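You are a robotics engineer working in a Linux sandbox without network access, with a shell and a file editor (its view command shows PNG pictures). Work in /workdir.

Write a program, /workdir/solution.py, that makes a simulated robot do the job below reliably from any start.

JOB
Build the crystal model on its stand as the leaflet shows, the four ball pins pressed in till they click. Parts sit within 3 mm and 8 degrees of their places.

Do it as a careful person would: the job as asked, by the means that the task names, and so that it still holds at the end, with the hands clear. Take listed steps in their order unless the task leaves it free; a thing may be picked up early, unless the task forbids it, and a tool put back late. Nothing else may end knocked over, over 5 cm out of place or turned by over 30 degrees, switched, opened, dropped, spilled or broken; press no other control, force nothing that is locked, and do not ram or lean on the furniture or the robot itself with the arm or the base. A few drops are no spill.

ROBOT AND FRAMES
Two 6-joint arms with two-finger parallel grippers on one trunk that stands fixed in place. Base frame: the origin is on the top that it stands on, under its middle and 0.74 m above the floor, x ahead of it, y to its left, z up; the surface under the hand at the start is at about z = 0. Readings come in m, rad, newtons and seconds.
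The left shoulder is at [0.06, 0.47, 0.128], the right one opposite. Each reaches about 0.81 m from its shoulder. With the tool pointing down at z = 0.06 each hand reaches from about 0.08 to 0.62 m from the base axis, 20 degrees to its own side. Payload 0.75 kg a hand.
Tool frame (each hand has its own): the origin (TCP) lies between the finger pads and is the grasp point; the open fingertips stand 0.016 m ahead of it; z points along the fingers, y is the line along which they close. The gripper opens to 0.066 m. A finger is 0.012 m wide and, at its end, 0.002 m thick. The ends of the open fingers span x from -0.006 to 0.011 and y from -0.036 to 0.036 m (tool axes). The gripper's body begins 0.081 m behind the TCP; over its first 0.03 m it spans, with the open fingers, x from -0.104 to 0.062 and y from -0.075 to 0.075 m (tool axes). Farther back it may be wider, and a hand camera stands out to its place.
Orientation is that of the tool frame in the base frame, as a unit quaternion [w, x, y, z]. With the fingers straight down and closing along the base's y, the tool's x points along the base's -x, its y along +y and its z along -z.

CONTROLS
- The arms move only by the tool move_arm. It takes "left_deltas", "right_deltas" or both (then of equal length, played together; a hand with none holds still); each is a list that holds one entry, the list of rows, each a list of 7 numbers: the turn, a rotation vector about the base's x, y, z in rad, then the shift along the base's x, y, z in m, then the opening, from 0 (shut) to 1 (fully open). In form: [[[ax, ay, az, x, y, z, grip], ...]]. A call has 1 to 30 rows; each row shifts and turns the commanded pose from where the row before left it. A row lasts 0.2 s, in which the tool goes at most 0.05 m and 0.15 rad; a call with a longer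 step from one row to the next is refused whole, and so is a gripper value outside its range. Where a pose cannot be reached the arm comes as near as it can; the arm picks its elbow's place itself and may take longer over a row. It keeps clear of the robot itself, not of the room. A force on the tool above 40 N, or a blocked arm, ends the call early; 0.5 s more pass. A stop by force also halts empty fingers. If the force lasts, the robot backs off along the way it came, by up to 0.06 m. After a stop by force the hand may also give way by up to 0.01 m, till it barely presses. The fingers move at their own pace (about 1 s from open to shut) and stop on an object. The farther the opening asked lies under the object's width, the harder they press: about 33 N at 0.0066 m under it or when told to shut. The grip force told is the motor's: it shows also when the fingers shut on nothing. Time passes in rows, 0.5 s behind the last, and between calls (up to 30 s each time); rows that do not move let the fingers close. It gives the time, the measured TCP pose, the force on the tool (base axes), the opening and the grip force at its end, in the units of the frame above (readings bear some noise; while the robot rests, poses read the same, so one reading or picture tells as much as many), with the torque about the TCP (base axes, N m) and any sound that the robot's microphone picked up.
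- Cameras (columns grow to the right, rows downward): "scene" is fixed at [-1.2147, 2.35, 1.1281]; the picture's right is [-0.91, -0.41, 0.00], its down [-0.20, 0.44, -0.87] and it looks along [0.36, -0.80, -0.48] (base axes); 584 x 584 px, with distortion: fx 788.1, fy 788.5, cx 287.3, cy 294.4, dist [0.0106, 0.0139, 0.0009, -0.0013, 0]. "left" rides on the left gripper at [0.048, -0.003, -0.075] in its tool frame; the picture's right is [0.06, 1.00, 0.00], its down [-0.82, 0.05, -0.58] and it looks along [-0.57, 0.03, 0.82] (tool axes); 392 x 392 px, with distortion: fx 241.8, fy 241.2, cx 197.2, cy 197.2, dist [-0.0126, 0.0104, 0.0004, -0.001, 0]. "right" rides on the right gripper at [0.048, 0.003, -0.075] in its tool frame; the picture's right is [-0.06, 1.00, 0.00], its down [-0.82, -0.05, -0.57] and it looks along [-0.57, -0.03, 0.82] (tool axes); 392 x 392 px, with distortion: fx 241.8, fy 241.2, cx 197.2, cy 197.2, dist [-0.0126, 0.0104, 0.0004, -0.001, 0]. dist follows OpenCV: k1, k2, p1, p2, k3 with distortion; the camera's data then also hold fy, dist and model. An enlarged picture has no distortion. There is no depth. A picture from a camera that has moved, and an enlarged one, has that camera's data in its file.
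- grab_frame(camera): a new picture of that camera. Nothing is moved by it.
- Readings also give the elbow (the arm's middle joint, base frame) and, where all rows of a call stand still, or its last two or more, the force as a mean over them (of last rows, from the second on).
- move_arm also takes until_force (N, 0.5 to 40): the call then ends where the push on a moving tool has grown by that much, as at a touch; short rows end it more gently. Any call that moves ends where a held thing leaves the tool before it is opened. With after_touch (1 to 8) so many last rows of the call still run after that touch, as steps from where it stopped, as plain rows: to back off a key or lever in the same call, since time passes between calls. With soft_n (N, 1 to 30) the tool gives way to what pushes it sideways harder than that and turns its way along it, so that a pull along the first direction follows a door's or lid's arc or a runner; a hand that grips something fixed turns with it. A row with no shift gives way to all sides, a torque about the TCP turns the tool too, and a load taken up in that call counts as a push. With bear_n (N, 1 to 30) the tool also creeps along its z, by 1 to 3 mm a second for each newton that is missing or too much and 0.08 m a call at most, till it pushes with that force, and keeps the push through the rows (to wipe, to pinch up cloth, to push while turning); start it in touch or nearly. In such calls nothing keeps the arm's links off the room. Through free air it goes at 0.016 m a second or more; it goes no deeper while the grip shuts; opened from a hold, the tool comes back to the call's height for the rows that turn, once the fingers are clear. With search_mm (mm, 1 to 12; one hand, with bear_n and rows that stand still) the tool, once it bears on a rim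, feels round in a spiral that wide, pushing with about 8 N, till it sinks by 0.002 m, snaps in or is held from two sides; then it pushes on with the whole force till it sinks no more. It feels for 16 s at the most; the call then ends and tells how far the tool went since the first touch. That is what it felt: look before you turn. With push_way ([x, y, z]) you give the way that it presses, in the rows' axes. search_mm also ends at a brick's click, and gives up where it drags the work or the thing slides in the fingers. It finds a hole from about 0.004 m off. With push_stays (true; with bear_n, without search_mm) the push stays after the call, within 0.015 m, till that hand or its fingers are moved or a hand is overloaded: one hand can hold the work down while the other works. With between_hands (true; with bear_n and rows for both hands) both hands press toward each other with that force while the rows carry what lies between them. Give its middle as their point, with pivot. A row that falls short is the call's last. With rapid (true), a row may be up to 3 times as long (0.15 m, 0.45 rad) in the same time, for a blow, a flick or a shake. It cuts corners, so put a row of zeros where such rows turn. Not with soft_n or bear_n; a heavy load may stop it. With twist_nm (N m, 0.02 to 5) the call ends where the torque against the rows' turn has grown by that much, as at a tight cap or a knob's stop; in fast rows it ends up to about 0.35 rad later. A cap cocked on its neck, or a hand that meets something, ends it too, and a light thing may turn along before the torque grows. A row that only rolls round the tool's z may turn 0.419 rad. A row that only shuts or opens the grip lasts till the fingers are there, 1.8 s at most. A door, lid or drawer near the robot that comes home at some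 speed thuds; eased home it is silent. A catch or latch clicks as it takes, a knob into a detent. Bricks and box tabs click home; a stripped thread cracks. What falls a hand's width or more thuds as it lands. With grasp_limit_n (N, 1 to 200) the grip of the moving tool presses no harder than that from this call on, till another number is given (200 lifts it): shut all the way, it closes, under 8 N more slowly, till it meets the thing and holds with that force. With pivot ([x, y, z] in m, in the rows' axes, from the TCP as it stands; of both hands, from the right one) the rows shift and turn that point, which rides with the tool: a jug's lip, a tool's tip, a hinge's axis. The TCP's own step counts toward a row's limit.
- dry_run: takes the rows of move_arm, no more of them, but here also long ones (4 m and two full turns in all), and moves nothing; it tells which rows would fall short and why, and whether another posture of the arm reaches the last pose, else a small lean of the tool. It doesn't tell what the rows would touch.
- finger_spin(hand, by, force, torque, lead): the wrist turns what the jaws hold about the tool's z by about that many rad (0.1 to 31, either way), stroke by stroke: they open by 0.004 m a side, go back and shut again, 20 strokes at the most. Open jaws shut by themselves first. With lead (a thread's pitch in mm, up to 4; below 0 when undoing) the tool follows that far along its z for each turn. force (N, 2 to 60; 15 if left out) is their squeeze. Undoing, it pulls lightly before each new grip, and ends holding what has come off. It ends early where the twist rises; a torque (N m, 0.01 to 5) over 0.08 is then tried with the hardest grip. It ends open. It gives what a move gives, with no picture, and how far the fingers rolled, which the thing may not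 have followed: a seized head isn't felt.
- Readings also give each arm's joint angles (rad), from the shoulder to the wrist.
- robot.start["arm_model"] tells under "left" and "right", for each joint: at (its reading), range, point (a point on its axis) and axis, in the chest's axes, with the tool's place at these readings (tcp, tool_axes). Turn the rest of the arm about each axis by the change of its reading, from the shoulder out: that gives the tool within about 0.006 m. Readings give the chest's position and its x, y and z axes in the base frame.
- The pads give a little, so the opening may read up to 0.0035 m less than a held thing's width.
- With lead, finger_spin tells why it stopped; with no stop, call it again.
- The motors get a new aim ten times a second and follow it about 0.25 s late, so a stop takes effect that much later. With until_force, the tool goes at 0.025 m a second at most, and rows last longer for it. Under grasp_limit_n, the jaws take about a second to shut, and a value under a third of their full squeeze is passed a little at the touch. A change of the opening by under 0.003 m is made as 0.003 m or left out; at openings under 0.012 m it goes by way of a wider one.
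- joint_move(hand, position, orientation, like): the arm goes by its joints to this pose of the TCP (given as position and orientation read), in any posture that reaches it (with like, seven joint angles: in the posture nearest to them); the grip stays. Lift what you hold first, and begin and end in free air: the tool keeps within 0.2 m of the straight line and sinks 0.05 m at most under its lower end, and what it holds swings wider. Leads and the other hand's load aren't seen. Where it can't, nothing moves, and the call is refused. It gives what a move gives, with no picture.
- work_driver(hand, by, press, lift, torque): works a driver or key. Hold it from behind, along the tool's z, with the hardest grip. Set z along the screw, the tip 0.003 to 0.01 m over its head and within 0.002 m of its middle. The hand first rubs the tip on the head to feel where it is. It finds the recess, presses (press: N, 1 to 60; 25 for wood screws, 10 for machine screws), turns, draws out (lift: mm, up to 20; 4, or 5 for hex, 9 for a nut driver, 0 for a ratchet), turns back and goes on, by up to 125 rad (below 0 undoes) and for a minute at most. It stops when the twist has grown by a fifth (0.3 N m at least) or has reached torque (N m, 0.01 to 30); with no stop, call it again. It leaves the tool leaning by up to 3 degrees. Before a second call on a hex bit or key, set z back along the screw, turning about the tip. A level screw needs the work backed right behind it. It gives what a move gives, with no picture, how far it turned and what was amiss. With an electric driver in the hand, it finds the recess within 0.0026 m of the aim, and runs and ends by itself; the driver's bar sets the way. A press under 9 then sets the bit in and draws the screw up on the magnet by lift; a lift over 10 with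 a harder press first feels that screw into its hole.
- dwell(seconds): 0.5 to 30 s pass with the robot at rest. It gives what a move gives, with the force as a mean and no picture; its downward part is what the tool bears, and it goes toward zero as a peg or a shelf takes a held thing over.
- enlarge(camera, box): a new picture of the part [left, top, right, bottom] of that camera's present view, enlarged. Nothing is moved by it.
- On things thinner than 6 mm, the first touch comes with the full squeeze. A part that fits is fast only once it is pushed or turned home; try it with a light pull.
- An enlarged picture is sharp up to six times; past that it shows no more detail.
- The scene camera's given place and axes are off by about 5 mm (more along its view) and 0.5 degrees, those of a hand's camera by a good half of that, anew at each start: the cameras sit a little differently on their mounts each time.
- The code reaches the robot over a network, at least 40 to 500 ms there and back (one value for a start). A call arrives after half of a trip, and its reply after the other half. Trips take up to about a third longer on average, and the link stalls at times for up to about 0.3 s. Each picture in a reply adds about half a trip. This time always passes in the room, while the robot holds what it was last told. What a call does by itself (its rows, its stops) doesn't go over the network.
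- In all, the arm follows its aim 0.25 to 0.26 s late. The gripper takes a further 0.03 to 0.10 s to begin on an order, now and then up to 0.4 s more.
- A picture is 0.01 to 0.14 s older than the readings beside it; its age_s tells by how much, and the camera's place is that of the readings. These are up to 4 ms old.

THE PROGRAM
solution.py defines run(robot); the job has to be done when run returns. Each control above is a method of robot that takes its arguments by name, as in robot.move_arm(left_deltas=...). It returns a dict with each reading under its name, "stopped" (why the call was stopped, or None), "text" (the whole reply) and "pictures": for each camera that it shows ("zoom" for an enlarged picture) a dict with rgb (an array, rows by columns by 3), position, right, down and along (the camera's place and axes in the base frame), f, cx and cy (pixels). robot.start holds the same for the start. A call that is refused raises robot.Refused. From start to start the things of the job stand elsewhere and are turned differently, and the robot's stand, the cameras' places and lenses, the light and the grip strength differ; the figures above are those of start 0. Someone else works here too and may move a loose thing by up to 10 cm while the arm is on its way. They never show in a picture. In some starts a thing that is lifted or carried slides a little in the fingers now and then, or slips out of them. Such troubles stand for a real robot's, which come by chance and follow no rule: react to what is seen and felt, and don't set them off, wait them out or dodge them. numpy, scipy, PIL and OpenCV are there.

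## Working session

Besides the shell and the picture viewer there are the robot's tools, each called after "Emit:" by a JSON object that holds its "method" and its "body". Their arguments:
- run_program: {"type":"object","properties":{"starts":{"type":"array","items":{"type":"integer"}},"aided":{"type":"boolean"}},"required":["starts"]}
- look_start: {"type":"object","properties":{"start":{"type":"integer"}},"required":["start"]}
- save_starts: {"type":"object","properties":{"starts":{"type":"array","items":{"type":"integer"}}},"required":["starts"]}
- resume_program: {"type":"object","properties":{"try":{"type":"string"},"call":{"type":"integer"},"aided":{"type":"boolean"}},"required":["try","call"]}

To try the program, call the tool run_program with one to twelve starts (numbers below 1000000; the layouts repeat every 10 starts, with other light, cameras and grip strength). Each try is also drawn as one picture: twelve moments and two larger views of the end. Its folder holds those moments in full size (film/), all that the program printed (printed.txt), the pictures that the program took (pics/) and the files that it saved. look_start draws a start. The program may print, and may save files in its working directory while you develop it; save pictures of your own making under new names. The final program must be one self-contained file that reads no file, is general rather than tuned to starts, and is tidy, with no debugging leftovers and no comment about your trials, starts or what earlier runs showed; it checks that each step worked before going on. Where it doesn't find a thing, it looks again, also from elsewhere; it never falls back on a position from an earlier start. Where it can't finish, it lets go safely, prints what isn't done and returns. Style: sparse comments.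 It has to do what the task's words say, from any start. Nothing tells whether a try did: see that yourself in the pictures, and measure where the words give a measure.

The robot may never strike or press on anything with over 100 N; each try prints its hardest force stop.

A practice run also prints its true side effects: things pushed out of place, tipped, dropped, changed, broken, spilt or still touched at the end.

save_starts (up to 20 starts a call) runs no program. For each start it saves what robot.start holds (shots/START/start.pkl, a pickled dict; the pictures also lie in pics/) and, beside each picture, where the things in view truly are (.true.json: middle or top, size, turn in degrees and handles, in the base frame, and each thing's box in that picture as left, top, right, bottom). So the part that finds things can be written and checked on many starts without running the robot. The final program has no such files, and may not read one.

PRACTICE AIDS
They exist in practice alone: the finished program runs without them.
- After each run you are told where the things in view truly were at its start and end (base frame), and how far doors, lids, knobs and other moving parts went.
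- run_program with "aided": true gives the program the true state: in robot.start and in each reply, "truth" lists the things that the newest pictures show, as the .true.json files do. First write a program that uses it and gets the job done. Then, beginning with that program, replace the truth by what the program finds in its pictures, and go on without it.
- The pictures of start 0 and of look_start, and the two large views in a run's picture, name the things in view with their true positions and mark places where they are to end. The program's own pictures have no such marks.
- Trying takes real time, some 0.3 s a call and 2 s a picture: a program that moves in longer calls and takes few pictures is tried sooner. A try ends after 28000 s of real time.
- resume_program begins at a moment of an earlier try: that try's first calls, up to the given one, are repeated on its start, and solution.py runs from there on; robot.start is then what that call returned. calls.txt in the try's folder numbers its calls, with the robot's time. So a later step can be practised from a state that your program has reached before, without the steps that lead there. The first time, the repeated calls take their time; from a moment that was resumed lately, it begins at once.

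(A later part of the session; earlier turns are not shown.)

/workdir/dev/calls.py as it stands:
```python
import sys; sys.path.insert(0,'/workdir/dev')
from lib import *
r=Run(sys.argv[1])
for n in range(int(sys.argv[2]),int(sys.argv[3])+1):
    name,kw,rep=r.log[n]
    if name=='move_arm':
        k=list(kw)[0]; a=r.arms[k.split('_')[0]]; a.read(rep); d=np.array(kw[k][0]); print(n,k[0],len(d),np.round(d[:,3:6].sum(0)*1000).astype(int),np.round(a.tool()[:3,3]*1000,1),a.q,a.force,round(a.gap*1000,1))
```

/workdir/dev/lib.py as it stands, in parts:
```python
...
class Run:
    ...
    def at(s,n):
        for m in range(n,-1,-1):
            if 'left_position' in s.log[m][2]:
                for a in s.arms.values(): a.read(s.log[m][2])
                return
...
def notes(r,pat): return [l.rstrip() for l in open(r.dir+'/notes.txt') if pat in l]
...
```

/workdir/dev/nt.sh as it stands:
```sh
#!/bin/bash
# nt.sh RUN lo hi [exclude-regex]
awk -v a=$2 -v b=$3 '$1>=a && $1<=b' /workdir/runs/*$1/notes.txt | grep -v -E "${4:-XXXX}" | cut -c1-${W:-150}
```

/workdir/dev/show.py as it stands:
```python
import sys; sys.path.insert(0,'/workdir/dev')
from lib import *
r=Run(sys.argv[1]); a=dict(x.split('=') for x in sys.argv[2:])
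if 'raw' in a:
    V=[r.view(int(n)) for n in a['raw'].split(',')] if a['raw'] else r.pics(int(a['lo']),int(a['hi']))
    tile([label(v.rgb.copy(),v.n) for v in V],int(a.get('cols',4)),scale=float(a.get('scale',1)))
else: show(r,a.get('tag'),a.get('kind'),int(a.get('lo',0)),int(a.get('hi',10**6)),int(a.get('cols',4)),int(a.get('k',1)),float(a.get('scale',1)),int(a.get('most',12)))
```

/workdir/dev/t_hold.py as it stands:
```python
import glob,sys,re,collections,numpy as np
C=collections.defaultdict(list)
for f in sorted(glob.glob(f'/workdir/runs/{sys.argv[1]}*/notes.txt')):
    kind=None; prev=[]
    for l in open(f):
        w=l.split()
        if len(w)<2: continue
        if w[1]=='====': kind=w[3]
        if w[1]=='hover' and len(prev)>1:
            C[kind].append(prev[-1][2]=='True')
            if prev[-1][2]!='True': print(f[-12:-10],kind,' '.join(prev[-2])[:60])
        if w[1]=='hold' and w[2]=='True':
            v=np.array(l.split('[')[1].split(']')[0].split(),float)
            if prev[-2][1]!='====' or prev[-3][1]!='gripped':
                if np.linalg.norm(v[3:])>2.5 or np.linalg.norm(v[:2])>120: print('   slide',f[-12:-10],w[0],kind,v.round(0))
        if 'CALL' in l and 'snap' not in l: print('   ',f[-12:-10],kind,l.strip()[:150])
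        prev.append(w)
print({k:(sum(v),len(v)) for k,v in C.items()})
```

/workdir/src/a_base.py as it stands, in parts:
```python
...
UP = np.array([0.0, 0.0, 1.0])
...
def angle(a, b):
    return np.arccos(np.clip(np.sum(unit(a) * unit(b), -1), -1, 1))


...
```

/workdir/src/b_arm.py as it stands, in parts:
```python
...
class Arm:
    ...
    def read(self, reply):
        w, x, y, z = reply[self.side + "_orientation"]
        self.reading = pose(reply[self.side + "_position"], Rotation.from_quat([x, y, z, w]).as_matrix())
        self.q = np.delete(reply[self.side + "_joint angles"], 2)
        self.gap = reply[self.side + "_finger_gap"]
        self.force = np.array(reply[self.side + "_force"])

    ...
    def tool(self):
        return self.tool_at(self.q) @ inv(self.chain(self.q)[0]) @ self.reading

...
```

Emit:
{"method": "run_program", "body": {"starts": [80,81,82,83,84,85,86,87,88,89]}}

```text
start 80: the program ran to its end; ended at 1437 s after 750 calls; force stops 0; side effects: none; picture: runs/018_start80/film.png
truly, at the start (base frame, m): crystal model stand middle [0.304, 0.069, 0.075], turned 100.0 degrees; green bead middle [0.069, 0.31, 0.016], turned 148.0 degrees; green bead middle [0.191, 0.229, 0.016], turned 47.0 degrees; green bead middle [0.231, 0.428, 0.025], turned -65.0 degrees; green bead middle [0.382, 0.257, 0.025], turned -173.0 degrees; red bead middle [0.273, 0.278, 0.023], turned -146.0 degrees; green bead middle [0.289, 0.382, 0.025], turned -71.0 degrees; green bead middle [0.278, 0.171, 0.017], turned 127.0 degrees; green bead middle [0.424, 0.419, 0.025], turned -177.0 degrees; green bead middle [0.438, 0.36, 0.025], turned 71.0 degrees; red bead middle [0.435, 0.253, 0.023], turned -136.0 degrees;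 grey spindle bead middle [0.499, 0.363, 0.036], turned 85.0 degrees; black spacer tube middle [0.255, -0.16, 0.039], turned -90.0 degrees; black spacer tube middle [0.315, -0.16, 0.039], turned -90.0 degrees; black spacer tube middle [0.375, -0.16, 0.039], turned -90.0 degrees; black spacer tube middle [0.435, -0.16, 0.039], turned -90.0 degrees
truly, at the end (base frame, m): crystal model stand middle [0.305, 0.068, 0.075], turned 99.0 degrees; green bead middle [0.346, 0.124, 0.14], turned -83.0 degrees; green bead middle [0.247, 0.109, 0.04], turned -147.0 degrees; green bead middle [0.264, 0.01, 0.14], turned -7.0 degrees; green bead middle [0.263, 0.011, 0.04], turned -105.0 degrees; red bead middle [0.305, 0.067, 0.04], turned 168.0 degrees; green bead middle [0.362, 0.027, 0.04], turned 68.0 degrees; green bead middle [0.346, 0.125, 0.04], turned -81.0 degrees; green bead middle [0.363, 0.026, 0.14], turned -123.0 degrees; green bead middle [0.247, 0.109, 0.14], turned 20.0 degrees; red bead middle [0.305, 0.067, 0.14], turned -156.0 degrees; grey spindle bead middle [0.305, 0.067, 0.09], turned -38.0 degrees; black spacer tube middle [0.362, 0.027, 0.086], turned 173.0 degrees; black spacer tube middle [0.263, 0.011, 0.086], turned -171.0 degrees; black spacer tube middle [0.248, 0.109, 0.086], turned -6.0 degrees; black spacer tube middle [0.347, 0.125, 0.086], turned -156.0 degrees
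fitted 20 cpu 101 wall 1749 halts 2

start 81: the program ran to its end; ended at 1407 s after 786 calls; force stops 0; side effects: none; picture: runs/018_start81/film.png
truly, at the start (base frame, m): crystal model stand middle [0.294, -0.039, 0.075], turned -172.0 degrees; green bead middle [0.253, 0.255, 0.025], turned 5.0 degrees; green bead middle [0.321, 0.427, 0.016], turned 127.0 degrees; green bead middle [0.349, 0.168, 0.025], turned 155.0 degrees; red bead middle [0.097, 0.125, 0.014], turned -130.0 degrees; green bead middle [0.409, 0.21, 0.025], turned 115.0 degrees; green bead middle [0.488, 0.041, 0.017], turned -15.0 degrees; green bead middle [0.24, 0.068, 0.017], turned -9.0 degrees; green bead middle [0.409, 0.117, 0.025], turned 26.0 degrees; red bead middle [0.341, 0.337, 0.023], turned -49.0 degrees; grey spindle bead middle [0.394, 0.36, 0.045], turned 31.0 degrees; black spacer tube middle [0.248, -0.257, 0.039], turned -91.0 degrees; black spacer tube middle [0.308, -0.258, 0.039], turned -91.0 degrees; black spacer tube middle [0.368, -0.258, 0.039], turned -91.0 degrees; black spacer tube middle [0.428, -0.259, 0.039], turned -91.0 degrees; white square frame middle [0.391, -0.394, 0.021], turned -91.0 degrees
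truly, at the end (base frame, m): crystal model stand middle [0.293, -0.038, 0.075], turned -171.0 degrees; green bead middle [0.236, 0.003, 0.14], turned 132.0 degrees; green bead middle [0.252, -0.095, 0.14], turned 2.0 degrees; green bead middle [0.335, 0.019, 0.14], turned 94.0 degrees; green bead middle [0.35, -0.079, 0.04], turned -179.0 degrees; red bead middle [0.293, -0.038, 0.04], turned -45.0 degrees; green bead middle [0.351, -0.079, 0.14], turned 75.0 degrees; green bead middle [0.252, -0.095, 0.04], turned 13.0 degrees; green bead middle [0.335, 0.019, 0.04], turned 152.0 degrees; green bead middle [0.236, 0.004, 0.04], turned -62.0 degrees; red bead middle [0.293, -0.037, 0.14], turned -158.0 degrees; grey spindle bead middle [0.293, -0.037, 0.09], turned -125.0 degrees; black spacer tube middle [0.351, -0.08, 0.086], turned -22.0 degrees; black spacer tube middle [0.252, -0.095, 0.086], turned -171.0 degrees; black spacer tube middle [0.236, 0.004, 0.086], turned -99.0 degrees; black spacer tube middle [0.335, 0.019, 0.086], turned 9.0 degrees
fitted 20 cpu 124 wall 1720 halts 4

start 82: the program ran to its end; ended at 1556 s after 804 calls; force stops 0; side effects: none; picture: runs/018_start82/film.png
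truly, at the start (base frame, m): crystal model stand middle [0.288, 0.029, 0.075], turned 11.0 degrees; green bead middle [0.266, 0.452, 0.025], turned 13.0 degrees; green bead middle [0.131, 0.301, 0.016], turned -158.0 degrees; green bead middle [0.272, 0.165, 0.016], turned 124.0 degrees; red bead middle [0.18, 0.241, 0.014], turned -47.0 degrees; green bead middle [0.359, 0.493, 0.016], turned 6.0 degrees; green bead middle [0.51, 0.331, 0.017], turned 92.0 degrees; green bead middle [0.423, 0.375, 0.025], turned -2.0 degrees; green bead middle [0.455, 0.218, 0.025], turned -18.0 degrees; red bead middle [0.455, 0.509, 0.015], turned -161.0 degrees; grey spindle bead middle [0.376, 0.302, 0.045], turned 86.0 degrees; black spacer tube middle [0.256, -0.152, 0.039], turned -94.0 degrees; black spacer tube middle [0.316, -0.156, 0.039], turned -94.0 degrees; black spacer tube middle [0.376, -0.16, 0.039], turned -94.0 degrees; black spacer tube middle [0.436, -0.163, 0.039], turned -94.0 degrees; white square frame middle [0.392, -0.296, 0.021], turned -94.0 degrees
truly, at the end (base frame, m): crystal model stand middle [0.289, 0.029, 0.075], turned 11.0 degrees; green bead middle [0.249, -0.03, 0.14], turned 86.0 degrees; green bead middle [0.329, 0.087, 0.14], turned -100.0 degrees; green bead middle [0.249, -0.029, 0.04], turned -3.0 degrees; green bead middle [0.23, 0.069, 0.04], turned -19.0 degrees; red bead middle [0.289, 0.029, 0.04], turned -130.0 degrees; green bead middle [0.347, -0.011, 0.14], turned -80.0 degrees; green bead middle [0.23, 0.069, 0.14], turned -24.0 degrees; green bead middle [0.347, -0.011, 0.04], turned 101.0 degrees; green bead middle [0.328, 0.087, 0.04], turned -69.0 degrees; red bead middle [0.289, 0.028, 0.14], turned -166.0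 degrees; grey spindle bead middle [0.288, 0.029, 0.09], turned 9.0 degrees; black spacer tube middle [0.249, -0.03, 0.086], turned 52.0 degrees; black spacer tube middle [0.347, -0.011, 0.086], turned -130.0 degrees; black spacer tube middle [0.23, 0.069, 0.086], turned -25.0 degrees; black spacer tube middle [0.329, 0.087, 0.086], turned -124.0 degrees
fitted 20 cpu 122 wall 1921 halts 0

start 83: the program ran to its end; ended at 1442 s after 758 calls; force stops 0; side effects: none; picture: runs/018_start83/film.png
truly, at the start (base frame, m): crystal model stand middle [0.303, 0.012, 0.075], turned 47.0 degrees; green bead middle [0.188, 0.494, 0.017], turned 50.0 degrees; green bead middle [0.26, 0.371, 0.025], turned -90.0 degrees; green bead middle [0.074, 0.268, 0.016], turned -90.0 degrees; green bead middle [0.445, 0.269, 0.025], turned -36.0 degrees; red bead middle [0.121, 0.288, 0.014], turned 0.0 degrees; green bead middle [0.325, 0.309, 0.025], turned -90.0 degrees; green bead middle [0.374, 0.251, 0.025], turned 139.0 degrees; green bead middle [0.267, 0.579, 0.017], turned 167.0 degrees; green bead middle [0.468, 0.366, 0.025], turned -74.0 degrees; red bead middle [0.294, 0.249, 0.023], turned 150.0 degrees; grey spindle bead middle [0.404, 0.403, 0.045], turned 46.0 degrees; black spacer tube middle [0.252, -0.16, 0.039], turned -88.0 degrees; black spacer tube middle [0.312, -0.158, 0.039], turned -88.0 degrees; black spacer tube middle [0.372, -0.156, 0.039], turned -88.0 degrees; black spacer tube middle [0.432, -0.154, 0.039], turned -88.0 degrees
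truly, at the end (base frame, m): crystal model stand middle [0.303, 0.011, 0.075], turned 47.0 degrees; green bead middle [0.374, 0.013, 0.14], turned -3.0 degrees; green bead middle [0.301, 0.082, 0.14], turned 61.0 degrees; green bead middle [0.305, -0.059, 0.04], turned 3.0 degrees; green bead middle [0.233, 0.01, 0.04], turned -9.0 degrees; red bead middle [0.303, 0.011, 0.04], turned -143.0 degrees; green bead middle [0.373, 0.014, 0.04], turned 43.0 degrees; green bead middle [0.301, 0.082, 0.04], turned -5.0 degrees; green bead middle [0.305, -0.06, 0.14], turned 59.0 degrees; green bead middle [0.232, 0.01, 0.14], turned -118.0 degrees; red bead middle [0.303, 0.011, 0.14], turned -88.0 degrees; grey spindle bead middle [0.303, 0.011, 0.09], turned -55.0 degrees; black spacer tube middle [0.232, 0.009, 0.086], turned 4.0 degrees; black spacer tube middle [0.305, -0.06, 0.086], turned 2.0 degrees; black spacer tube middle [0.374, 0.014, 0.086], turned -130.0 degrees; black spacer tube middle [0.301, 0.082, 0.086], turned 16.0 degrees
fitted 20 cpu 115 wall 1823 halts 2

start 84: the program ran to its end; ended at 1381 s after 786 calls; force stops 0; side effects: none; picture: runs/018_start84/film.png
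truly, at the start (base frame, m): crystal model stand middle [0.355, 0.057, 0.075], turned 33.0 degrees; green bead middle [0.277, 0.42, 0.025], turned 5.0 degrees; green bead middle [0.26, 0.247, 0.025], turned -90.0 degrees; green bead middle [0.489, 0.355, 0.025], turned 93.0 degrees; red bead middle [0.26, 0.309, 0.023], turned -90.0 degrees; green bead middle [0.442, 0.216, 0.025], turned -96.0 degrees; green bead middle [0.325, 0.247, 0.025], turned -90.0 degrees; green bead middle [0.476, 0.435, 0.025], turned 81.0 degrees; green bead middle [0.479, 0.296, 0.025], turned -79.0 degrees; red bead middle [0.306, 0.479, 0.014], turned -4.0 degrees; grey spindle bead middle [0.366, 0.302, 0.045], turned -27.0 degrees; black spacer tube middle [0.255, -0.16, 0.039], turned -90.0 degrees; black spacer tube middle [0.315, -0.16, 0.039], turned -90.0 degrees; black spacer tube middle [0.375, -0.16, 0.039], turned -90.0 degrees; black spacer tube middle [0.435, -0.16, 0.039], turned -90.0 degrees; white square frame middle [0.402, -0.295, 0.021], turned -90.0 degrees
truly, at the end (base frame, m): crystal model stand middle [0.354, 0.058, 0.075], turned 34.0 degrees; green bead middle [0.285, 0.072, 0.14], turned -53.0 degrees; green bead middle [0.341, -0.012, 0.14], turned 99.0 degrees; green bead middle [0.34, -0.012, 0.04], turned 95.0 degrees; green bead middle [0.368, 0.127, 0.14], turned 7.0 degrees; red bead middle [0.354, 0.058, 0.04], turned 141.0 degrees; green bead middle [0.285, 0.071, 0.04], turned 90.0 degrees; green bead middle [0.368, 0.127, 0.04], turned 101.0 degrees; green bead middle [0.424, 0.044, 0.14], turned 127.0 degrees; green bead middle [0.424, 0.044, 0.04], turned -9.0 degrees; red bead middle [0.354, 0.058, 0.14], turned 174.0 degrees;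 grey spindle bead middle [0.354, 0.058, 0.09], turned -130.0 degrees; black spacer tube middle [0.285, 0.071, 0.086], turned 180.0 degrees; black spacer tube middle [0.34, -0.011, 0.086], turned 153.0 degrees; black spacer tube middle [0.423, 0.044, 0.086], turned -142.0 degrees; white square frame middle [0.354, 0.057, 0.12], turned -57.0 degrees
fitted 20 cpu 102 wall 1753 halts 0

start 85: the program ran to its end; ended at 1567 s after 897 calls; force stops 0; side effects: none; picture: runs/018_start85/film.png
truly, at the start (base frame, m): crystal model stand middle [0.325, 0.05, 0.075], turned 150.0 degrees; green bead middle [0.094, 0.241, 0.016], turned -162.0 degrees; green bead middle [0.402, 0.324, 0.025], turned -67.0 degrees; green bead middle [0.23, 0.558, 0.017], turned -8.0 degrees; green bead middle [0.322, 0.456, 0.025], turned 8.0 degrees; green bead middle [0.34, 0.305, 0.026], turned -176.0 degrees; red bead middle [0.337, 0.229, 0.023], turned -69.0 degrees; grey spindle bead middle [0.281, 0.256, 0.045], turned 61.0 degrees; black spacer tube middle [0.205, -0.16, 0.039], turned -90.0 degrees; black spacer tube middle [0.265, -0.16, 0.039], turned -90.0 degrees; black spacer tube middle [0.325, -0.16, 0.039], turned -90.0 degrees; black spacer tube middle [0.385, -0.16, 0.039], turned -90.0 degrees; white square frame middle [0.35, -0.295, 0.021], turned -90.0 degrees; red ball pin middle [0.232, -0.324, 0.019], turned 153.0 degrees; red ball pin middle [0.153, -0.275, 0.014], turned -131.0 degrees; red ball pin middle [0.154, -0.317, 0.021], turned -180.0 degrees
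truly, at the end (base frame, m): crystal model stand middle [0.325, 0.05, 0.075], turned 151.0 degrees; green bead middle [0.306, 0.119, 0.14], turned 117.0 degrees; green bead middle [0.344, -0.018, 0.04], turned -100.0 degrees; red bead middle [0.326, 0.05, 0.14], turned -143.0 degrees; green bead middle [0.344, -0.018, 0.14], turned -10.0 degrees; green bead middle [0.394, 0.069, 0.14], turned 40.0 degrees; green bead middle [0.394, 0.069, 0.04], turned -93.0 degrees; green bead middle [0.307, 0.119, 0.04], turned -65.0 degrees; red bead middle [0.326, 0.05, 0.04], turned -43.0 degrees; grey spindle bead middle [0.325, 0.05, 0.09], turned 154.0 degrees; black spacer tube middle [0.306, 0.119, 0.086], turned -133.0 degrees; black spacer tube middle [0.393, 0.069, 0.086], turned -133.0 degrees; black spacer tube middle [0.345, -0.018, 0.086], turned -164.0 degrees; white square frame middle [0.326, 0.051, 0.12], turned -119.0 degrees; red ball pin middle [0.282, 0.075, 0.058], turned -148.0 degrees; red ball pin middle [0.35, 0.094, 0.058], turned 43.0 degrees
fitted 20 cpu 131 wall 1887 halts 2

start 86: the program ran to its end; ended at 1350 s after 756 calls; force stops 0; side effects: none; picture: runs/018_start86/film.png
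truly, at the start (base frame, m): crystal model stand middle [0.238, -0.094, 0.075], turned 36.0 degrees; green bead middle [0.116, 0.355, 0.016], turned -118.0 degrees; green bead middle [0.077, 0.243, 0.016], turned -131.0 degrees; green bead middle [0.16, 0.17, 0.017], turned 61.0 degrees; green bead middle [0.453, 0.252, 0.025], turned 150.0 degrees; green bead middle [0.353, 0.123, 0.025], turned -75.0 degrees; green bead middle [0.403, 0.379, 0.016], turned 0.0 degrees; red bead middle [0.413, 0.106, 0.023], turned -139.0 degrees; grey spindle bead middle [0.464, 0.305, 0.045], turned -66.0 degrees; black spacer tube middle [0.255, -0.26, 0.039], turned -90.0 degrees; black spacer tube middle [0.315, -0.26, 0.039], turned -90.0 degrees; black spacer tube middle [0.375, -0.26, 0.039], turned -90.0 degrees; black spacer tube middle [0.435, -0.26, 0.039], turned -90.0 degrees; white square frame middle [0.4, -0.395, 0.021], turned -90.0 degrees; red ball pin middle [0.199, -0.325, 0.01], turned 157.0 degrees; red ball pin middle [0.255, -0.363, 0.057], turned -90.0 degrees
truly, at the end (base frame, m): crystal model stand middle [0.237, -0.093, 0.075], turned 35.0 degrees; green bead middle [0.167, -0.081, 0.14], turned 8.0 degrees; green bead middle [0.306, -0.105, 0.04], turned -100.0 degrees; green bead middle [0.167, -0.082, 0.04], turned -51.0 degrees; green bead middle [0.225, -0.163, 0.04], turned -136.0 degrees; red bead middle [0.237, -0.093, 0.14], turned -133.0 degrees; green bead middle [0.248, -0.024, 0.04], turned 159.0 degrees; green bead middle [0.248, -0.023, 0.14], turned -71.0 degrees; green bead middle [0.307, -0.105, 0.14], turned -9.0 degrees; green bead middle [0.225, -0.163, 0.14], turned 2.0 degrees; red bead middle [0.237, -0.094, 0.04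], turned 69.0 degrees; grey spindle bead middle [0.236, -0.093, 0.09], turned -53.0 degrees; black spacer tube middle [0.225, -0.163, 0.086], turned 82.0 degrees; black spacer tube middle [0.306, -0.105, 0.086], turned -128.0 degrees; black spacer tube middle [0.167, -0.082, 0.086], turned 67.0 degrees; black spacer tube middle [0.248, -0.023, 0.086], turned 92.0 degrees
fitted 20 cpu 97 wall 1722 halts 1

start 87: the program ran to its end; ended at 1580 s after 722 calls; force stops 0; side effects: none; picture: runs/018_start87/film.png
truly, at the start (base frame, m): crystal model stand middle [0.237, 0.072, 0.075], turned 113.0 degrees; green bead middle [0.093, 0.25, 0.016], turned 131.0 degrees; green bead middle [0.204, 0.497, 0.016], turned 143.0 degrees; green bead middle [0.23, 0.363, 0.025], turned 130.0 degrees; green bead middle [0.287, 0.418, 0.025], turned -7.0 degrees; red bead middle [0.044, 0.34, 0.014], turned -174.0 degrees; green bead middle [0.301, 0.226, 0.025], turned 178.0 degrees; green bead middle [0.457, 0.229, 0.025], turned -45.0 degrees; green bead middle [0.384, 0.5, 0.016], turned -16.0 degrees; green bead middle [0.38, 0.247, 0.025], turned -102.0 degrees; red bead middle [0.324, 0.339, 0.023], turned -22.0 degrees; grey spindle bead middle [0.471, 0.396, 0.045], turned 25.0 degrees; black spacer tube middle [0.255, -0.16, 0.039], turned -90.0 degrees; black spacer tube middle [0.315, -0.16, 0.039], turned -90.0 degrees; black spacer tube middle [0.375, -0.16, 0.039], turned -90.0 degrees; black spacer tube middle [0.435, -0.16, 0.039], turned -90.0 degrees
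truly, at the end (base frame, m): crystal model stand middle [0.238, 0.071, 0.075], turned 112.0 degrees; green bead middle [0.173, 0.099, 0.04], turned -117.0 degrees; green bead middle [0.211, 0.006, 0.14], turned -170.0 degrees; green bead middle [0.266, 0.136, 0.14], turned 139.0 degrees; green bead middle [0.173, 0.099, 0.14], turned -135.0 degrees; red bead middle [0.239, 0.071, 0.14], turned -14.0 degrees; green bead middle [0.266, 0.136, 0.04], turned 79.0 degrees; green bead middle [0.211, 0.007, 0.04], turned -78.0 degrees; green bead middle [0.304, 0.044, 0.14], turned -52.0 degrees; green bead middle [0.304, 0.043, 0.04], turned 49.0 degrees; red bead middle [0.238, 0.072, 0.04], turned -124.0 degrees; grey spindle bead middle [0.238, 0.071, 0.09], turned -72.0 degrees; black spacer tube middle [0.303, 0.043, 0.086], turned 8.0 degrees; black spacer tube middle [0.173, 0.099, 0.086], turned 38.0 degrees; white square frame middle [0.239, 0.072, 0.12], turned -68.0 degrees; red ball pin middle [0.285, 0.09, 0.058], turned 97.0 degrees
fitted 20 cpu 99 wall 1948 halts 5

start 88: the program ran to its end; ended at 1981 s after 896 calls; force stops 0; side effects: none; picture: runs/018_start88/film.png
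truly, at the start (base frame, m): crystal model stand middle [0.38, 0.062, 0.075], turned 178.0 degrees; green bead middle [0.063, 0.32, 0.016], turned -76.0 degrees; green bead middle [0.221, 0.336, 0.025], turned 5.0 degrees; green bead middle [0.342, 0.287, 0.025], turned 97.0 degrees; red bead middle [0.199, 0.498, 0.014], turned 4.0 degrees; green bead middle [0.48, 0.271, 0.025], turned -165.0 degrees; green bead middle [0.51, 0.343, 0.017], turned -98.0 degrees; green bead middle [0.437, 0.153, 0.017], turned 135.0 degrees; green bead middle [0.483, 0.454, 0.025], turned 68.0 degrees; red bead middle [0.273, 0.171, 0.014], turned -12.0 degrees; grey spindle bead middle [0.351, 0.203, 0.036], turned 67.0 degrees; black spacer tube middle [0.255, -0.16, 0.039], turned -90.0 degrees; black spacer tube middle [0.315, -0.16, 0.039], turned -90.0 degrees; black spacer tube middle [0.375, -0.16, 0.039], turned -90.0 degrees; black spacer tube middle [0.435, -0.16, 0.039], turned -90.0 degrees; white square frame middle [0.4, -0.295, 0.021], turned -90.0 degrees
truly, at the end (base frame, m): crystal model stand middle [0.38, 0.062, 0.075], turned 178.0 degrees; green bead middle [0.328, 0.014, 0.14], turned 162.0 degrees; green bead middle [0.332, 0.114, 0.14], turned 138.0 degrees; green bead middle [0.329, 0.014, 0.04], turned -152.0 degrees; green bead middle [0.332, 0.113, 0.04], turned 110.0 degrees; red bead middle [0.381, 0.062, 0.14], turned 94.0 degrees; green bead middle [0.432, 0.111, 0.04], turned 32.0 degrees; green bead middle [0.429, 0.011, 0.04], turned 32.0 degrees; green bead middle [0.429, 0.01, 0.14], turned -159.0 degrees; green bead middle [0.431, 0.11, 0.14], turned -87.0 degrees; red bead middle [0.38, 0.062, 0.04], turned 10.0 degrees; grey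 spindle bead middle [0.38, 0.062, 0.09], turned 155.0 degrees; black spacer tube middle [0.431, 0.11, 0.086], turned -122.0 degrees; black spacer tube middle [0.331, 0.113, 0.086], turned 176.0 degrees; black spacer tube middle [0.329, 0.013, 0.086], turned 3.0 degrees; black spacer tube middle [0.429, 0.011, 0.086], turned 14.0 degrees
fitted 20 cpu 171 wall 2406 halts 3

start 89: the program ran to its end; ended at 1666 s after 900 calls; force stops 0; side effects: none; picture: runs/018_start89/film.png
truly, at the start (base frame, m): crystal model stand middle [0.323, 0.042, 0.075], turned -73.0 degrees; green bead middle [0.254, 0.518, 0.016], turned -23.0 degrees; green bead middle [0.271, 0.292, 0.025], turned -99.0 degrees; green bead middle [0.329, 0.415, 0.025], turned -63.0 degrees; green bead middle [0.362, 0.353, 0.025], turned -21.0 degrees; green bead middle [0.481, 0.377, 0.025], turned 176.0 degrees; green bead middle [0.452, 0.554, 0.017], turned -69.0 degrees; green bead middle [0.424, 0.359, 0.025], turned -11.0 degrees; red bead middle [0.453, 0.253, 0.023], turned -74.0 degrees; grey spindle bead middle [0.387, 0.259, 0.045], turned -66.0 degrees; black spacer tube middle [0.249, -0.165, 0.039], turned -87.0 degrees; black spacer tube middle [0.309, -0.161, 0.039], turned -87.0 degrees; black spacer tube middle [0.369, -0.157, 0.039], turned -87.0 degrees; black spacer tube middle [0.429, -0.154, 0.039], turned -87.0 degrees; white square frame middle [0.402, -0.291, 0.021], turned -87.0 degrees; red ball pin middle [0.18, -0.181, 0.01], turned 164.0 degrees
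truly, at the end (base frame, m): crystal model stand middle [0.324, 0.042, 0.075], turned -73.0 degrees; green bead middle [0.29, -0.02, 0.04], turned -81.0 degrees; green bead middle [0.29, -0.02, 0.14], turned 115.0 degrees; green bead middle [0.357, 0.105, 0.14], turned -7.0 degrees; green bead middle [0.261, 0.076, 0.14], turned 103.0 degrees; red bead middle [0.324, 0.042, 0.14], turned 122.0 degrees; green bead middle [0.262, 0.075, 0.04], turned -110.0 degrees; green bead middle [0.386, 0.009, 0.04], turned 171.0 degrees; green bead middle [0.386, 0.008, 0.14], turned -88.0 degrees; green bead middle [0.357, 0.104, 0.04], turned 45.0 degrees; red bead middle [0.323, 0.042, 0.04], turned 50.0 degrees; grey spindle bead middle [0.323, 0.042, 0.09], turned 0.0 degrees; black spacer tube middle [0.261, 0.075, 0.086], turned -38.0 degrees; black spacer tube middle [0.29, -0.02, 0.086], turned 5.0 degrees; black spacer tube middle [0.386, 0.008, 0.086], turned -145.0 degrees; black spacer tube middle [0.357, 0.104, 0.086], turned -68.0 degrees
fitted 20 cpu 122 wall 1929 halts 6
```

```bash
cd /workdir; for s in 80 81 82 83 84 85 86 87 88 89; do echo "-- $s snaps $(grep -c snap runs/018_start$s/notes.txt) putdowns $(grep -c 'put down' runs/018_start$s/notes.txt)"; grep "HALT" runs/018_start$s/notes.txt | cut -c1-120; done; python3 dev/t_hold.py 018 | cut -c1-170; ls runs/018_start80/film | tail -4
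```

```text
-- 80 snaps 4 putdowns 2
555 HALT the stand was not where it had been
567 HALT the black tube did not go on
-- 81 snaps 4 putdowns 1
423 HALT the fingers did not get around the ball pin
587 HALT the black tube did not go on
668 HALT the green bead is no longer where it was
751 HALT a part has gone from its place
-- 82 snaps 4 putdowns 5
-- 83 snaps 4 putdowns 4
89 HALT the red bead is no longer where it was
709 HALT the green bead cannot be made out in the fingers
-- 84 snaps 4 putdowns 3
-- 85 snaps 4 putdowns 8
131 HALT the grey spindle did not go on
681 HALT the black tube has turned in the fingers
-- 86 snaps 4 putdowns 2
653 HALT the green bead cannot be made out in the fingers
-- 87 snaps 4 putdowns 1
517 HALT the stand was not where it had been
529 HALT the black tube did not go on
539 HALT the black tube did not go on
552 HALT the black tube did not go on
582 HALT the red bead has turned in the fingers
-- 88 snaps 4 putdowns 3
146 HALT a green bead could not be made out
396 HALT a part has gone from its place
451 HALT the ball pin did not go on
-- 89 snaps 4 putdowns 5
141 HALT the green bead is no longer where it was
658 HALT the black tube did not go on
667 HALT the black tube did not go on
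679 HALT the black tube did not go on
689 HALT the black tube did not go on
698 HALT the black tube did not go on
   slide 80 667 bead [  -1. -136.   -0.    0.   -0.   -1.]
    81 pin 422 CALL ["right hand out of reach, approached as far as the arm can: row 3 (row 3: the arm would meet the robot's body; short by 0.004 m and 0.0 rad)
83 bead 718 held axis 0.88 0.201
   slide 84 152 bead [-4. 19. -0. -0. -0. -3.]
   slide 85 244 bead [-1. 16. -0.  1. -0. -3.]
   slide 85 279 pin [ 11. -20.   0.   0.   0.  -3.]
   slide 85 681 tube [ 0. 97. -1.  2. -0. -3.]
86 bead 662 held axis 0.846 0.206
   slide 87 365 pin [ 22.   3. -22.   1.  -1.   3.]
   slide 87 518 tube [  6. -42.  -4.  -0.  -0.   3.]
{'bead': (98, 100), 'spindle': (11, 11), 'pin': (41, 41), 'tube': (52, 52), 'frame': (10, 10)}
08_894s.png
09_1047s.png
10_1293s.png
11_1437s.png
```

View /workdir/runs/018_start88/film.png

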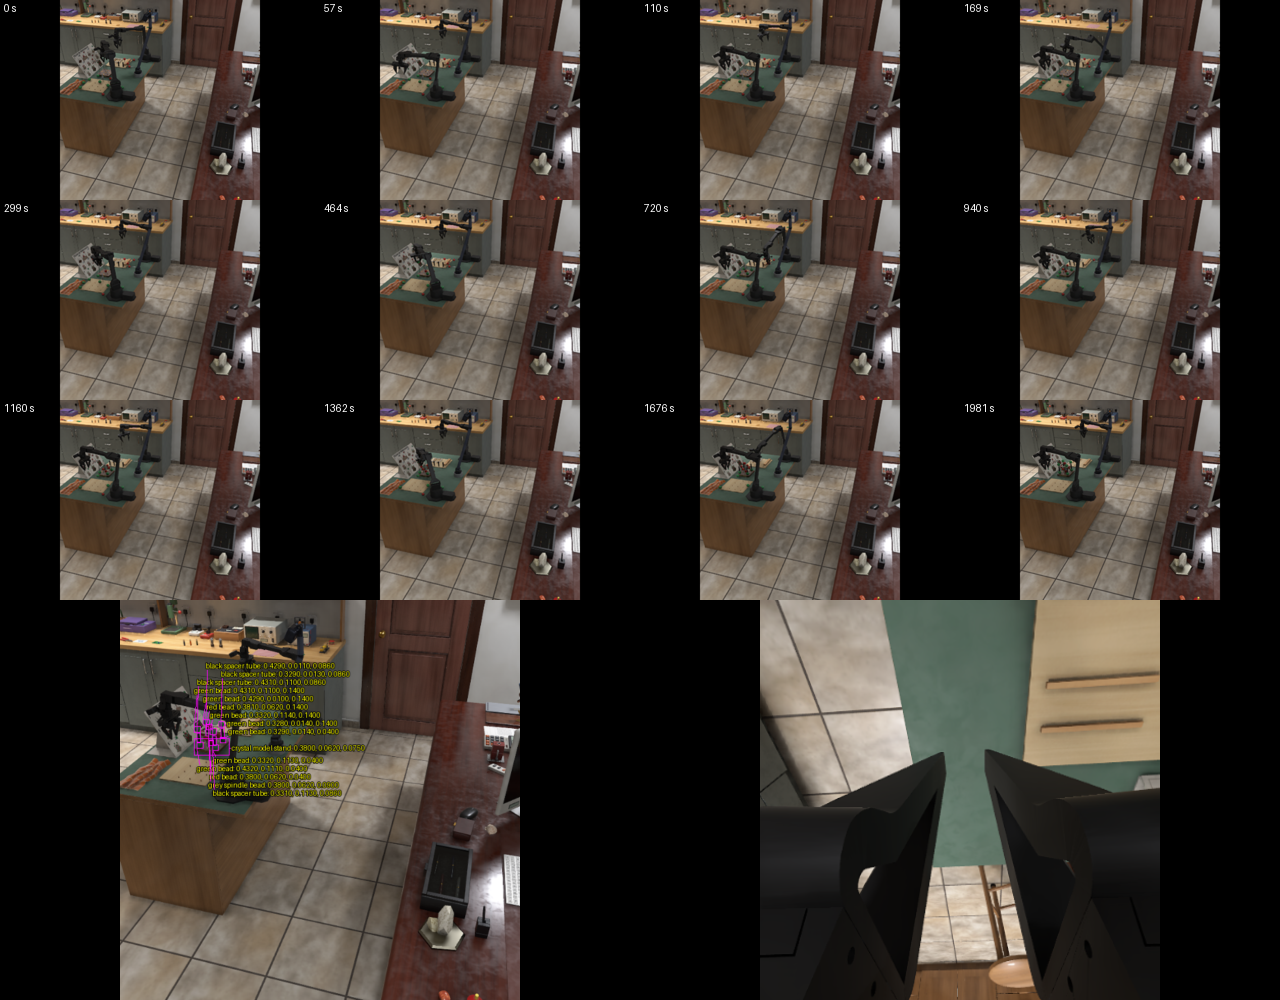

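```bash
cd /workdir && W=150 dev/nt.sh 018_start89 636 730 "held fit|====|last look|hold True" ; echo; W=150 dev/nt.sh 018_start87 500 566 "held fit|====|last look|hold True"; python3 dev/show.py 018_start89 lo=648 hi=668 tag=stand,hold most=8 cols=4 scale=1 >/dev/null
```

```text
636 inspect black tube [ 418.11 -147.27 39.5 ] [-0. 0. 1.] 0.837
636 plan right 1.95 0.659 lean 37.2 [-0.61 -0. -0.8 ] [12.08 0. 18.94] 0.032 [0.34 0.11 0.09] 0.0256
642 gripped 12.6 [ 2.86 3.24 -5.33 0.07 -0.6 0.63] [1.5 0.3 2.9]
647 hover stand 0.8 20 {'light': 20} [ 0. -0.12 1.19 -0.77 -0. -0.01]
657 entered [[-0.98 0.02 -2.61]] [10. 20.7 9.6]
658 HALT the black tube did not go on
662 hover stand 0.68 20 {'light': 17} [ 0.05 -0.02 -0.08 -0.11 -0.31 -0.01]
666 entered [[-0.66 -0.05 -2.34]] [11.5 21.9 9.2]
667 HALT the black tube did not go on
671 hover stand 0.8 20 {'light': 20} [ 0. 0.02 -0.1 0.04 -0.04 -0.01]
678 entered [[-0.07 1.69 -2.98]] [11.3 24.3 8.6]
679 HALT the black tube did not go on
683 hover stand 0.8 20 {'light': 20} [ 0.01 0.01 -0.05 0.01 -0.05 -0.01]
688 entered [[-0.14 -0.21 -2.31]] [ 5.3 11.6 2.8]
689 HALT the black tube did not go on
693 hover stand 0.8 20 {'light': 20} [-0.02 -0.02 0.24 0.02 0.31 0.04]
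697 entered [[-1.48 -0.23 -2.63]] [11.8 22.8 8.5]
698 HALT the black tube did not go on
704 put down [ 0.16 -0.1 0.03] [-1.53 2.18 -3.58 0.06 -0.51 -0.86] [3.1 2.9 7.8]
710 inspect black tube [ 162.41 -106.94 30.95] [0. 0. 1.] 0.81
710 plan left 0.697 0.173 lean 18.9 [-0.32 0. -0.95] [ 7.83 0. 21.2 ] 0.032 [0.34 0.11 0.09] 0
719 gripped 12.9 [-1.75 -2.84 1.69 0.56 -0.39 0.47] [-0.2 5.7 1. ]
724 hover stand 0.834 229 {'brass': 25, 'wood': 53, 'red': 54, 'green': 23, 'light': 36} [0.71 0.81 3.75 0.49 0.12 0.15]

500 seated 0.826 92 [-0.02 0.41 -0. 0.04 0.26 -1.03]
504 inspect black tube [ 437.57 -162.02 38.55] [0. 0. 1.] 0.799
504 plan right 1.72 0.639 lean 36.6 [-0.6 -0. -0.8] [11.96 0. 19.03] 0.032 [0.27 0.13 0.09] 0.0171
510 gripped 12.5 [ 3.79 -0.45 1.45 0.25 -0.04 -0.23] [-7.5 -9. 2.5]
515 hover stand 0.48 20 {'light': 12} [ 0.04 0. -0.18 -0.11 -0.5 -0.06]
517 stand 0.939 164 {'brass': 12, 'wood': 31, 'red': 53, 'green': 29, 'light': 29} [-1.18 -0.3 -0.96 0.35 0.13 -0.29]
517 HALT the stand was not where it had been
521 hover stand 0.52 20 {'light': 13} [ 0.05 -0.06 0.44 -0.48 -0.49 -0.06]
528 entered [[ 0.95 -0.15 -3.16]] [ 7.7 23.5 9.3]
529 HALT the black tube did not go on
533 hover stand 0.44 20 {'light': 11} [ 0. -0.02 0.27 -0.2 -0.07 -0.02]
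538 entered [[ 0.34 -0.34 -3.02]] [-1.3 -3.1 -3.7]
539 HALT the black tube did not go on
543 hover stand 0.44 20 {'light': 11} [ 0. -0.03 0.29 -0.22 -0.1 -0.02]
551 entered [[ 1.07 -0.46 -2.87]] [ 9.3 25.6 10. ]
552 HALT the black tube did not go on
556 hover stand 0.4 20 {'light': 10} [-0. -0.01 0.14 -0.08 0.01 -0. ]
561 entered [[ 2.49 -1.02 -4.61]] [ 9.1 27.4 8.4]
562 down 0.0171 [ 8.74 -1.71 -0.99 -0.09 0.29 19.19] [3.4 7.5 5.6]
565 seated 0.76 50 [-20.17 10.39 -0. 0.15 0.18 -1.25]
```

View /workdir/v/a.png

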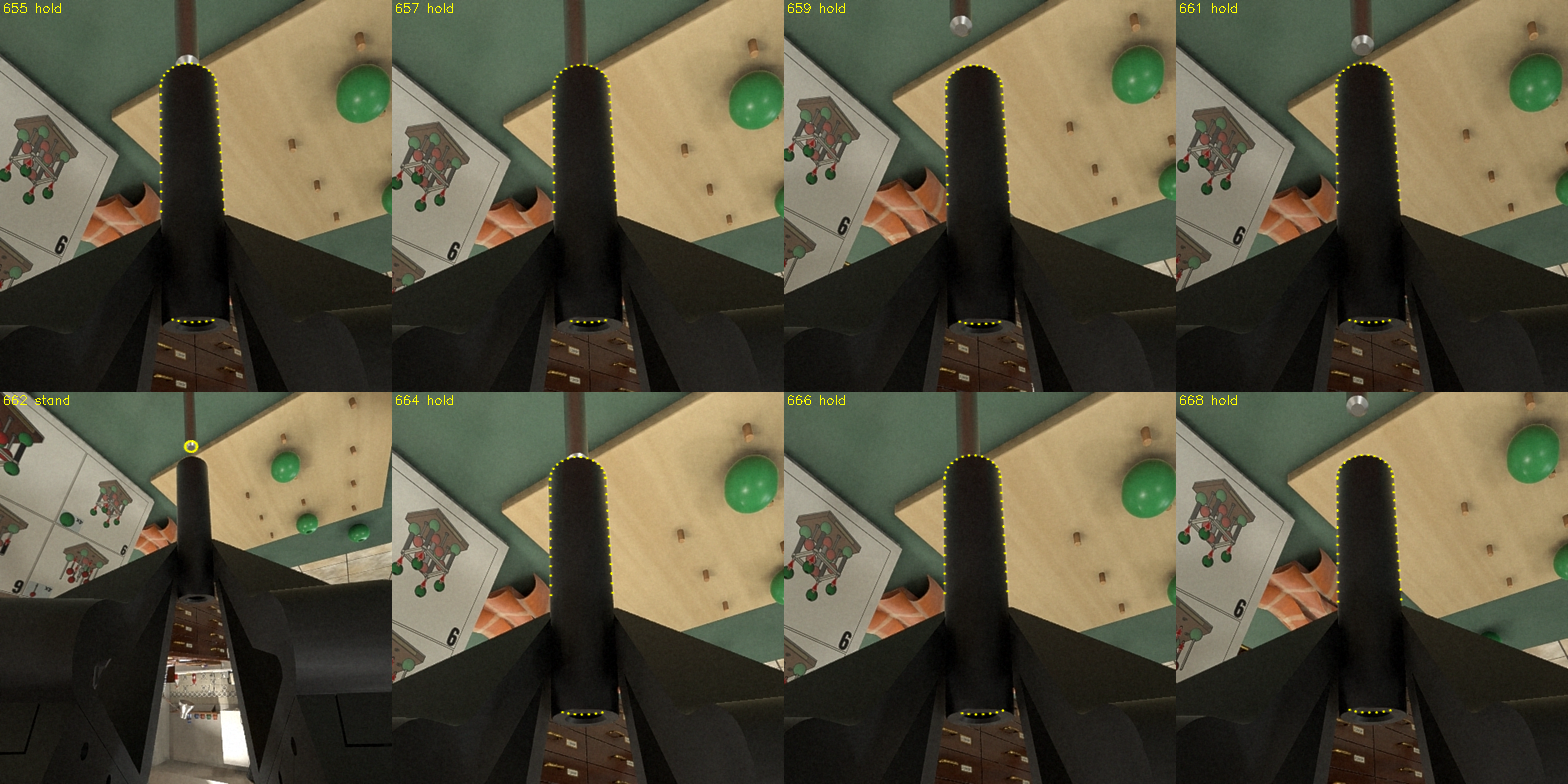

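```bash
cd /workdir && python3 dev/calls.py 018_start89 645 668 | cut -c1-140; echo;  python3 dev/calls.py 018_start87 553 564 | cut -c1-140; cat > dev/t_enter.py <<'E'
exec(open('/workdir/dev/lib.py').read())
import re
rows=[]
for d in sorted(sum([glob.glob(f'/workdir/runs/{p}*') for p in sys.argv[1:]],[])):
    try: r=Run(d.split('/')[-1])
    except Exception: continue
    L=open(d+'/notes.txt').read().split('\n')
    for i,l in enumerate(L):
        w=l.split()
        if len(w)<2: continue
        if w[1]=='====': kind=w[3]
        if w[1]=='hover': pts=int(w[4])
        if w[1]=='entered':
            n=int(w[0])
            while r.log[n][0]!='move_arm': n-=1
            side='left' if 'left_deltas' in r.log[n][1] else 'right'; a=r.arms[side]; r.at(n-1); f0=a.force; r.at(n)
            m=np.array(re.findall(r'-?\d+\.\d*',l.split(']]')[0]),float).reshape(-1,3)
            rows.append((m[:,2].max(),d[-2:],n,kind,pts,round(a.q[2],2),round(np.degrees(angle(a.tool()[:3,2],-UP))),round(a.tool()[2,0],1),(a.force-f0).round(0),m[0,:2].round(1),'FAIL' if 'HALT' in L[i+1] else ''))
rows.sort(key=lambda x:-x[0])
for x in rows[:26]: print(*x)
print(np.percentile([x[0] for x in rows],[5,25,50,75,90]),len(rows)); print('few points',[(x[0],x[3],x[4]) for x in rows if x[4]<45])
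E
python3 dev/t_enter.py 017 018 | sed 's/np.float64//g'
```

```text
645 r 20 [-75 261 120] [344.3 108.  224.1] [ 1.14  0.72  0.61 -0.12  1.18  0.11] [2.7 4.  5. ] 12.6
648 r 7 [-1 -4 10] [343.1 109.  207.1] [ 1.14  0.7   0.69 -0.11  1.12  0.11] [ 4.  10.6 -0.3] 12.6
649 r 2 [ 0 -1  2] [343.8 107.6 207.3] [ 1.13  0.69  0.7  -0.09  1.11  0.1 ] [11.8 26.5  6.9] 12.6
650 r 2 [-3  3  3] [342.8 107.7 219.5] [ 1.14  0.69  0.67 -0.1   1.14  0.1 ] [ -4.6 -10.5  -8.2] 12.6
651 r 6 [  3   0 -21] [342.2 107.5 208.5] [ 1.13  0.69  0.7  -0.1   1.12  0.11] [-0.7  1.7  1.4] 12.6
652 r 2 [-2  1 17] [342.7 109.2 212.8] [ 1.13  0.69  0.69 -0.1   1.11  0.1 ] [5.1 9.9 1.2] 12.6
653 r 2 [-1 -2 -7] [342.7 107.4 208.5] [ 1.13  0.69  0.7  -0.1   1.12  0.11] [ 1.1  2.9 -1.4] 12.6
654 r 2 [0 2 6] [343.3 108.8 211.3] [ 1.13  0.69  0.69 -0.1   1.11  0.1 ] [ 9.2 17.3  5.8] 12.6
656 r 8 [ -2   0 -14] [341.8 108.1 203.5] [ 1.14  0.66  0.78 -0.1   1.04  0.11] [10.  20.7  9.6] 12.6
658 r 8 [ 2  2 13] [339.7 108.  228.1] [ 1.14  0.69  0.65 -0.1   1.15  0.1 ] [-10.1 -20.4  -9.4] 12.6
660 r 2 [ 1 -6 15] [343.  107.  220.1] [ 1.13  0.69  0.68 -0.1   1.13  0.11] [10.4 26.4  8.8] 12.6
663 r 6 [-2  2 -9] [342.8 106.7 211.8] [ 1.13  0.67  0.74 -0.1   1.08  0.11] [11.7 24.7  7.6] 12.6
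665 r 8 [ -1   2 -17] [341.9 107.2 203.4] [ 1.14  0.65  0.81 -0.1   1.02  0.12] [11.5 21.9  9.2] 12.6
667 r 8 [ 3  2 12] [341.3 106.9 230.5] [ 1.14  0.67  0.68 -0.1   1.12  0.11] [ -5.5 -13.1  -4.2] 12.6

554 r 2 [-1  0 -5] [270.  135.6 221.8] [ 1.25  0.77  0.48 -0.05  1.37  0.14] [ -7.8 -25.1  -9.6] 12.5
557 r 7 [ 0 -4 13] [270.  135.7 211.7] [ 1.25  0.74  0.57 -0.05  1.3   0.14] [ 9.5 29.8  9.8] 12.5
558 r 2 [-1  0 -1] [269.6 135.2 210.4] [ 1.25  0.74  0.59 -0.05  1.29  0.14] [ 9.9 29.8  8.8] 12.5
560 r 9 [  0   1 -17] [270.6 136.  201.3] [ 1.25  0.7   0.68 -0.05  1.21  0.15] [ 9.1 27.4  8.4] 12.5
562 r 12 [  1   3 -92] [269.6 135.1 130.2] [ 1.25  0.69  0.93 -0.06  0.99  0.17] [3.4 7.5 5.6] 12.5
563 r 2 [0 0 0] [269.9 135.1 130.3] [ 1.25  0.69  0.93 -0.07  0.99  0.17] [2.3 7.6 3.7] 22.4
564 r 11 [-1 -1 97] [269.6 133.4 223.2] [ 1.25  0.77  0.49 -0.05  1.37  0.14] [ -7.7 -24.7 -10.2] 22.4
1.43 74 678 frame 102 0.78 10 0.2 [-3. -2.  3.] [0.8 0.2] FAIL
0.35 75 718 frame 118 0.87 2 0.0 [2. 4. 8.] [ 0.3 -0.7] FAIL
-0.54 88 449 pin 120 1.17 38 -0.6 [ -6. -18.   8.] [-1.8 -0.4] FAIL
-1.64 85 129 spindle 171 1.07 9 -0.2 [  8. -13.  16.] [-0.8 -0.9] FAIL
-2.31 89 687 tube 20 0.73 34 -0.6 [3. 6. 6.] [-0.1 -0.2] FAIL
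-2.34 89 665 tube 20 0.81 36 -0.6 [-0. -3.  2.] [-0.7 -0. ] FAIL
-2.37 81 585 tube 46 0.96 21 -0.4 [12. 21. 15.] [ 1.4 -0.5] FAIL
-2.61 89 656 tube 20 0.78 35 -0.6 [1. 3. 4.] [-1.  0.] FAIL
-2.63 89 696 tube 20 0.78 35 -0.6 [ 6. 10.  2.] [-1.5 -0.2] FAIL
-2.77 72 564 tube 192 0.82 9 -0.2 [ -6. -11.  -3.] [-0.4 -0.5] FAIL
-2.87 87 550 tube 20 0.69 32 -0.5 [16. 49. 20.] [ 1.1 -0.5] FAIL
-2.98 89 677 tube 20 0.73 34 -0.6 [ 6. 12.  8.] [-0.1  1.7] FAIL
-3.02 80 565 tube 20 0.96 45 -0.7 [10. 20.  9.] [0.3 1.2] FAIL
-3.02 87 537 tube 20 0.73 33 -0.5 [0. 1. 5.] [ 0.3 -0.3] FAIL
-3.16 87 527 tube 20 0.81 35 -0.6 [ 6. 19.  9.] [ 1.  -0.2] FAIL
-3.42 73 208 bead 99 0.8 10 0.2 [ 11. -16.  12.] [-0.5  0.9] FAIL
-3.65 80 580 tube 20 0.78 42 -0.7 [-1. -2.  1.] [-0.8  2.3] 
-3.96 73 621 tube 57 0.97 33 -0.5 [10. 37. 13.] [0.8 0.2] 
-3.98 85 596 pin 59 1.84 46 -0.7 [ 3. -6. 11.] [-0.6 -0. ] 
-4.04 73 298 pin 106 1.49 55 -0.8 [ 5.  3. 14.] [ 0.  -0.2] 
-4.13 72 278 pin 114 1.65 56 -0.8 [ 1.  1. 13.] [ 0.7 -0.5] 
-4.16 88 329 pin 133 1.74 46 -0.7 [ 0.  0. 15.] [-0.4  0.4] 
-4.22 77 320 pin 105 1.76 55 -0.8 [ 3. -2. 12.] [1.2 1.1] 
-4.24 71 462 pin 74 1.7 45 -0.7 [10.  8. 11.] [-0.2  0.7] 
-4.38 77 359 pin 69 1.7 48 -0.7 [-2. -1.  6.] [-0.3  0.1] 
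-4.38 81 385 pin 88 1.59 40 -0.6 [ 1. -0.  5.] [0.1 0.3] 
[-14.98 -12.09 -10.77  -8.04  -4.74] 368
few points [((-2.31), 'tube', 20), ((-2.34), 'tube', 20), ((-2.61), 'tube', 20), ((-2.63), 'tube', 20), ((-2.87), 'tube', 20), ((-2.98), 'tube', 20), ((-3.02), 'tube', 20), ((-3.02), 'tube', 20), ((-3.16), 'tube', 20), ((-3.65), 'tube', 20), ((-4.61), 'tube', 20), ((-6.03), 'tube', 43), ((-6.63), 'tube', 23), ((-9.03), 'tube', 20), ((-9.72), 'tube', 38), ((-9.85), 'tube', 20), ((-9.97), 'tube', 20), ((-11.38), 'bead', 33), ((-11.57), 'bead', 33), ((-12.97), 'tube', 27), ((-14.35), 'bead', 35)]
```

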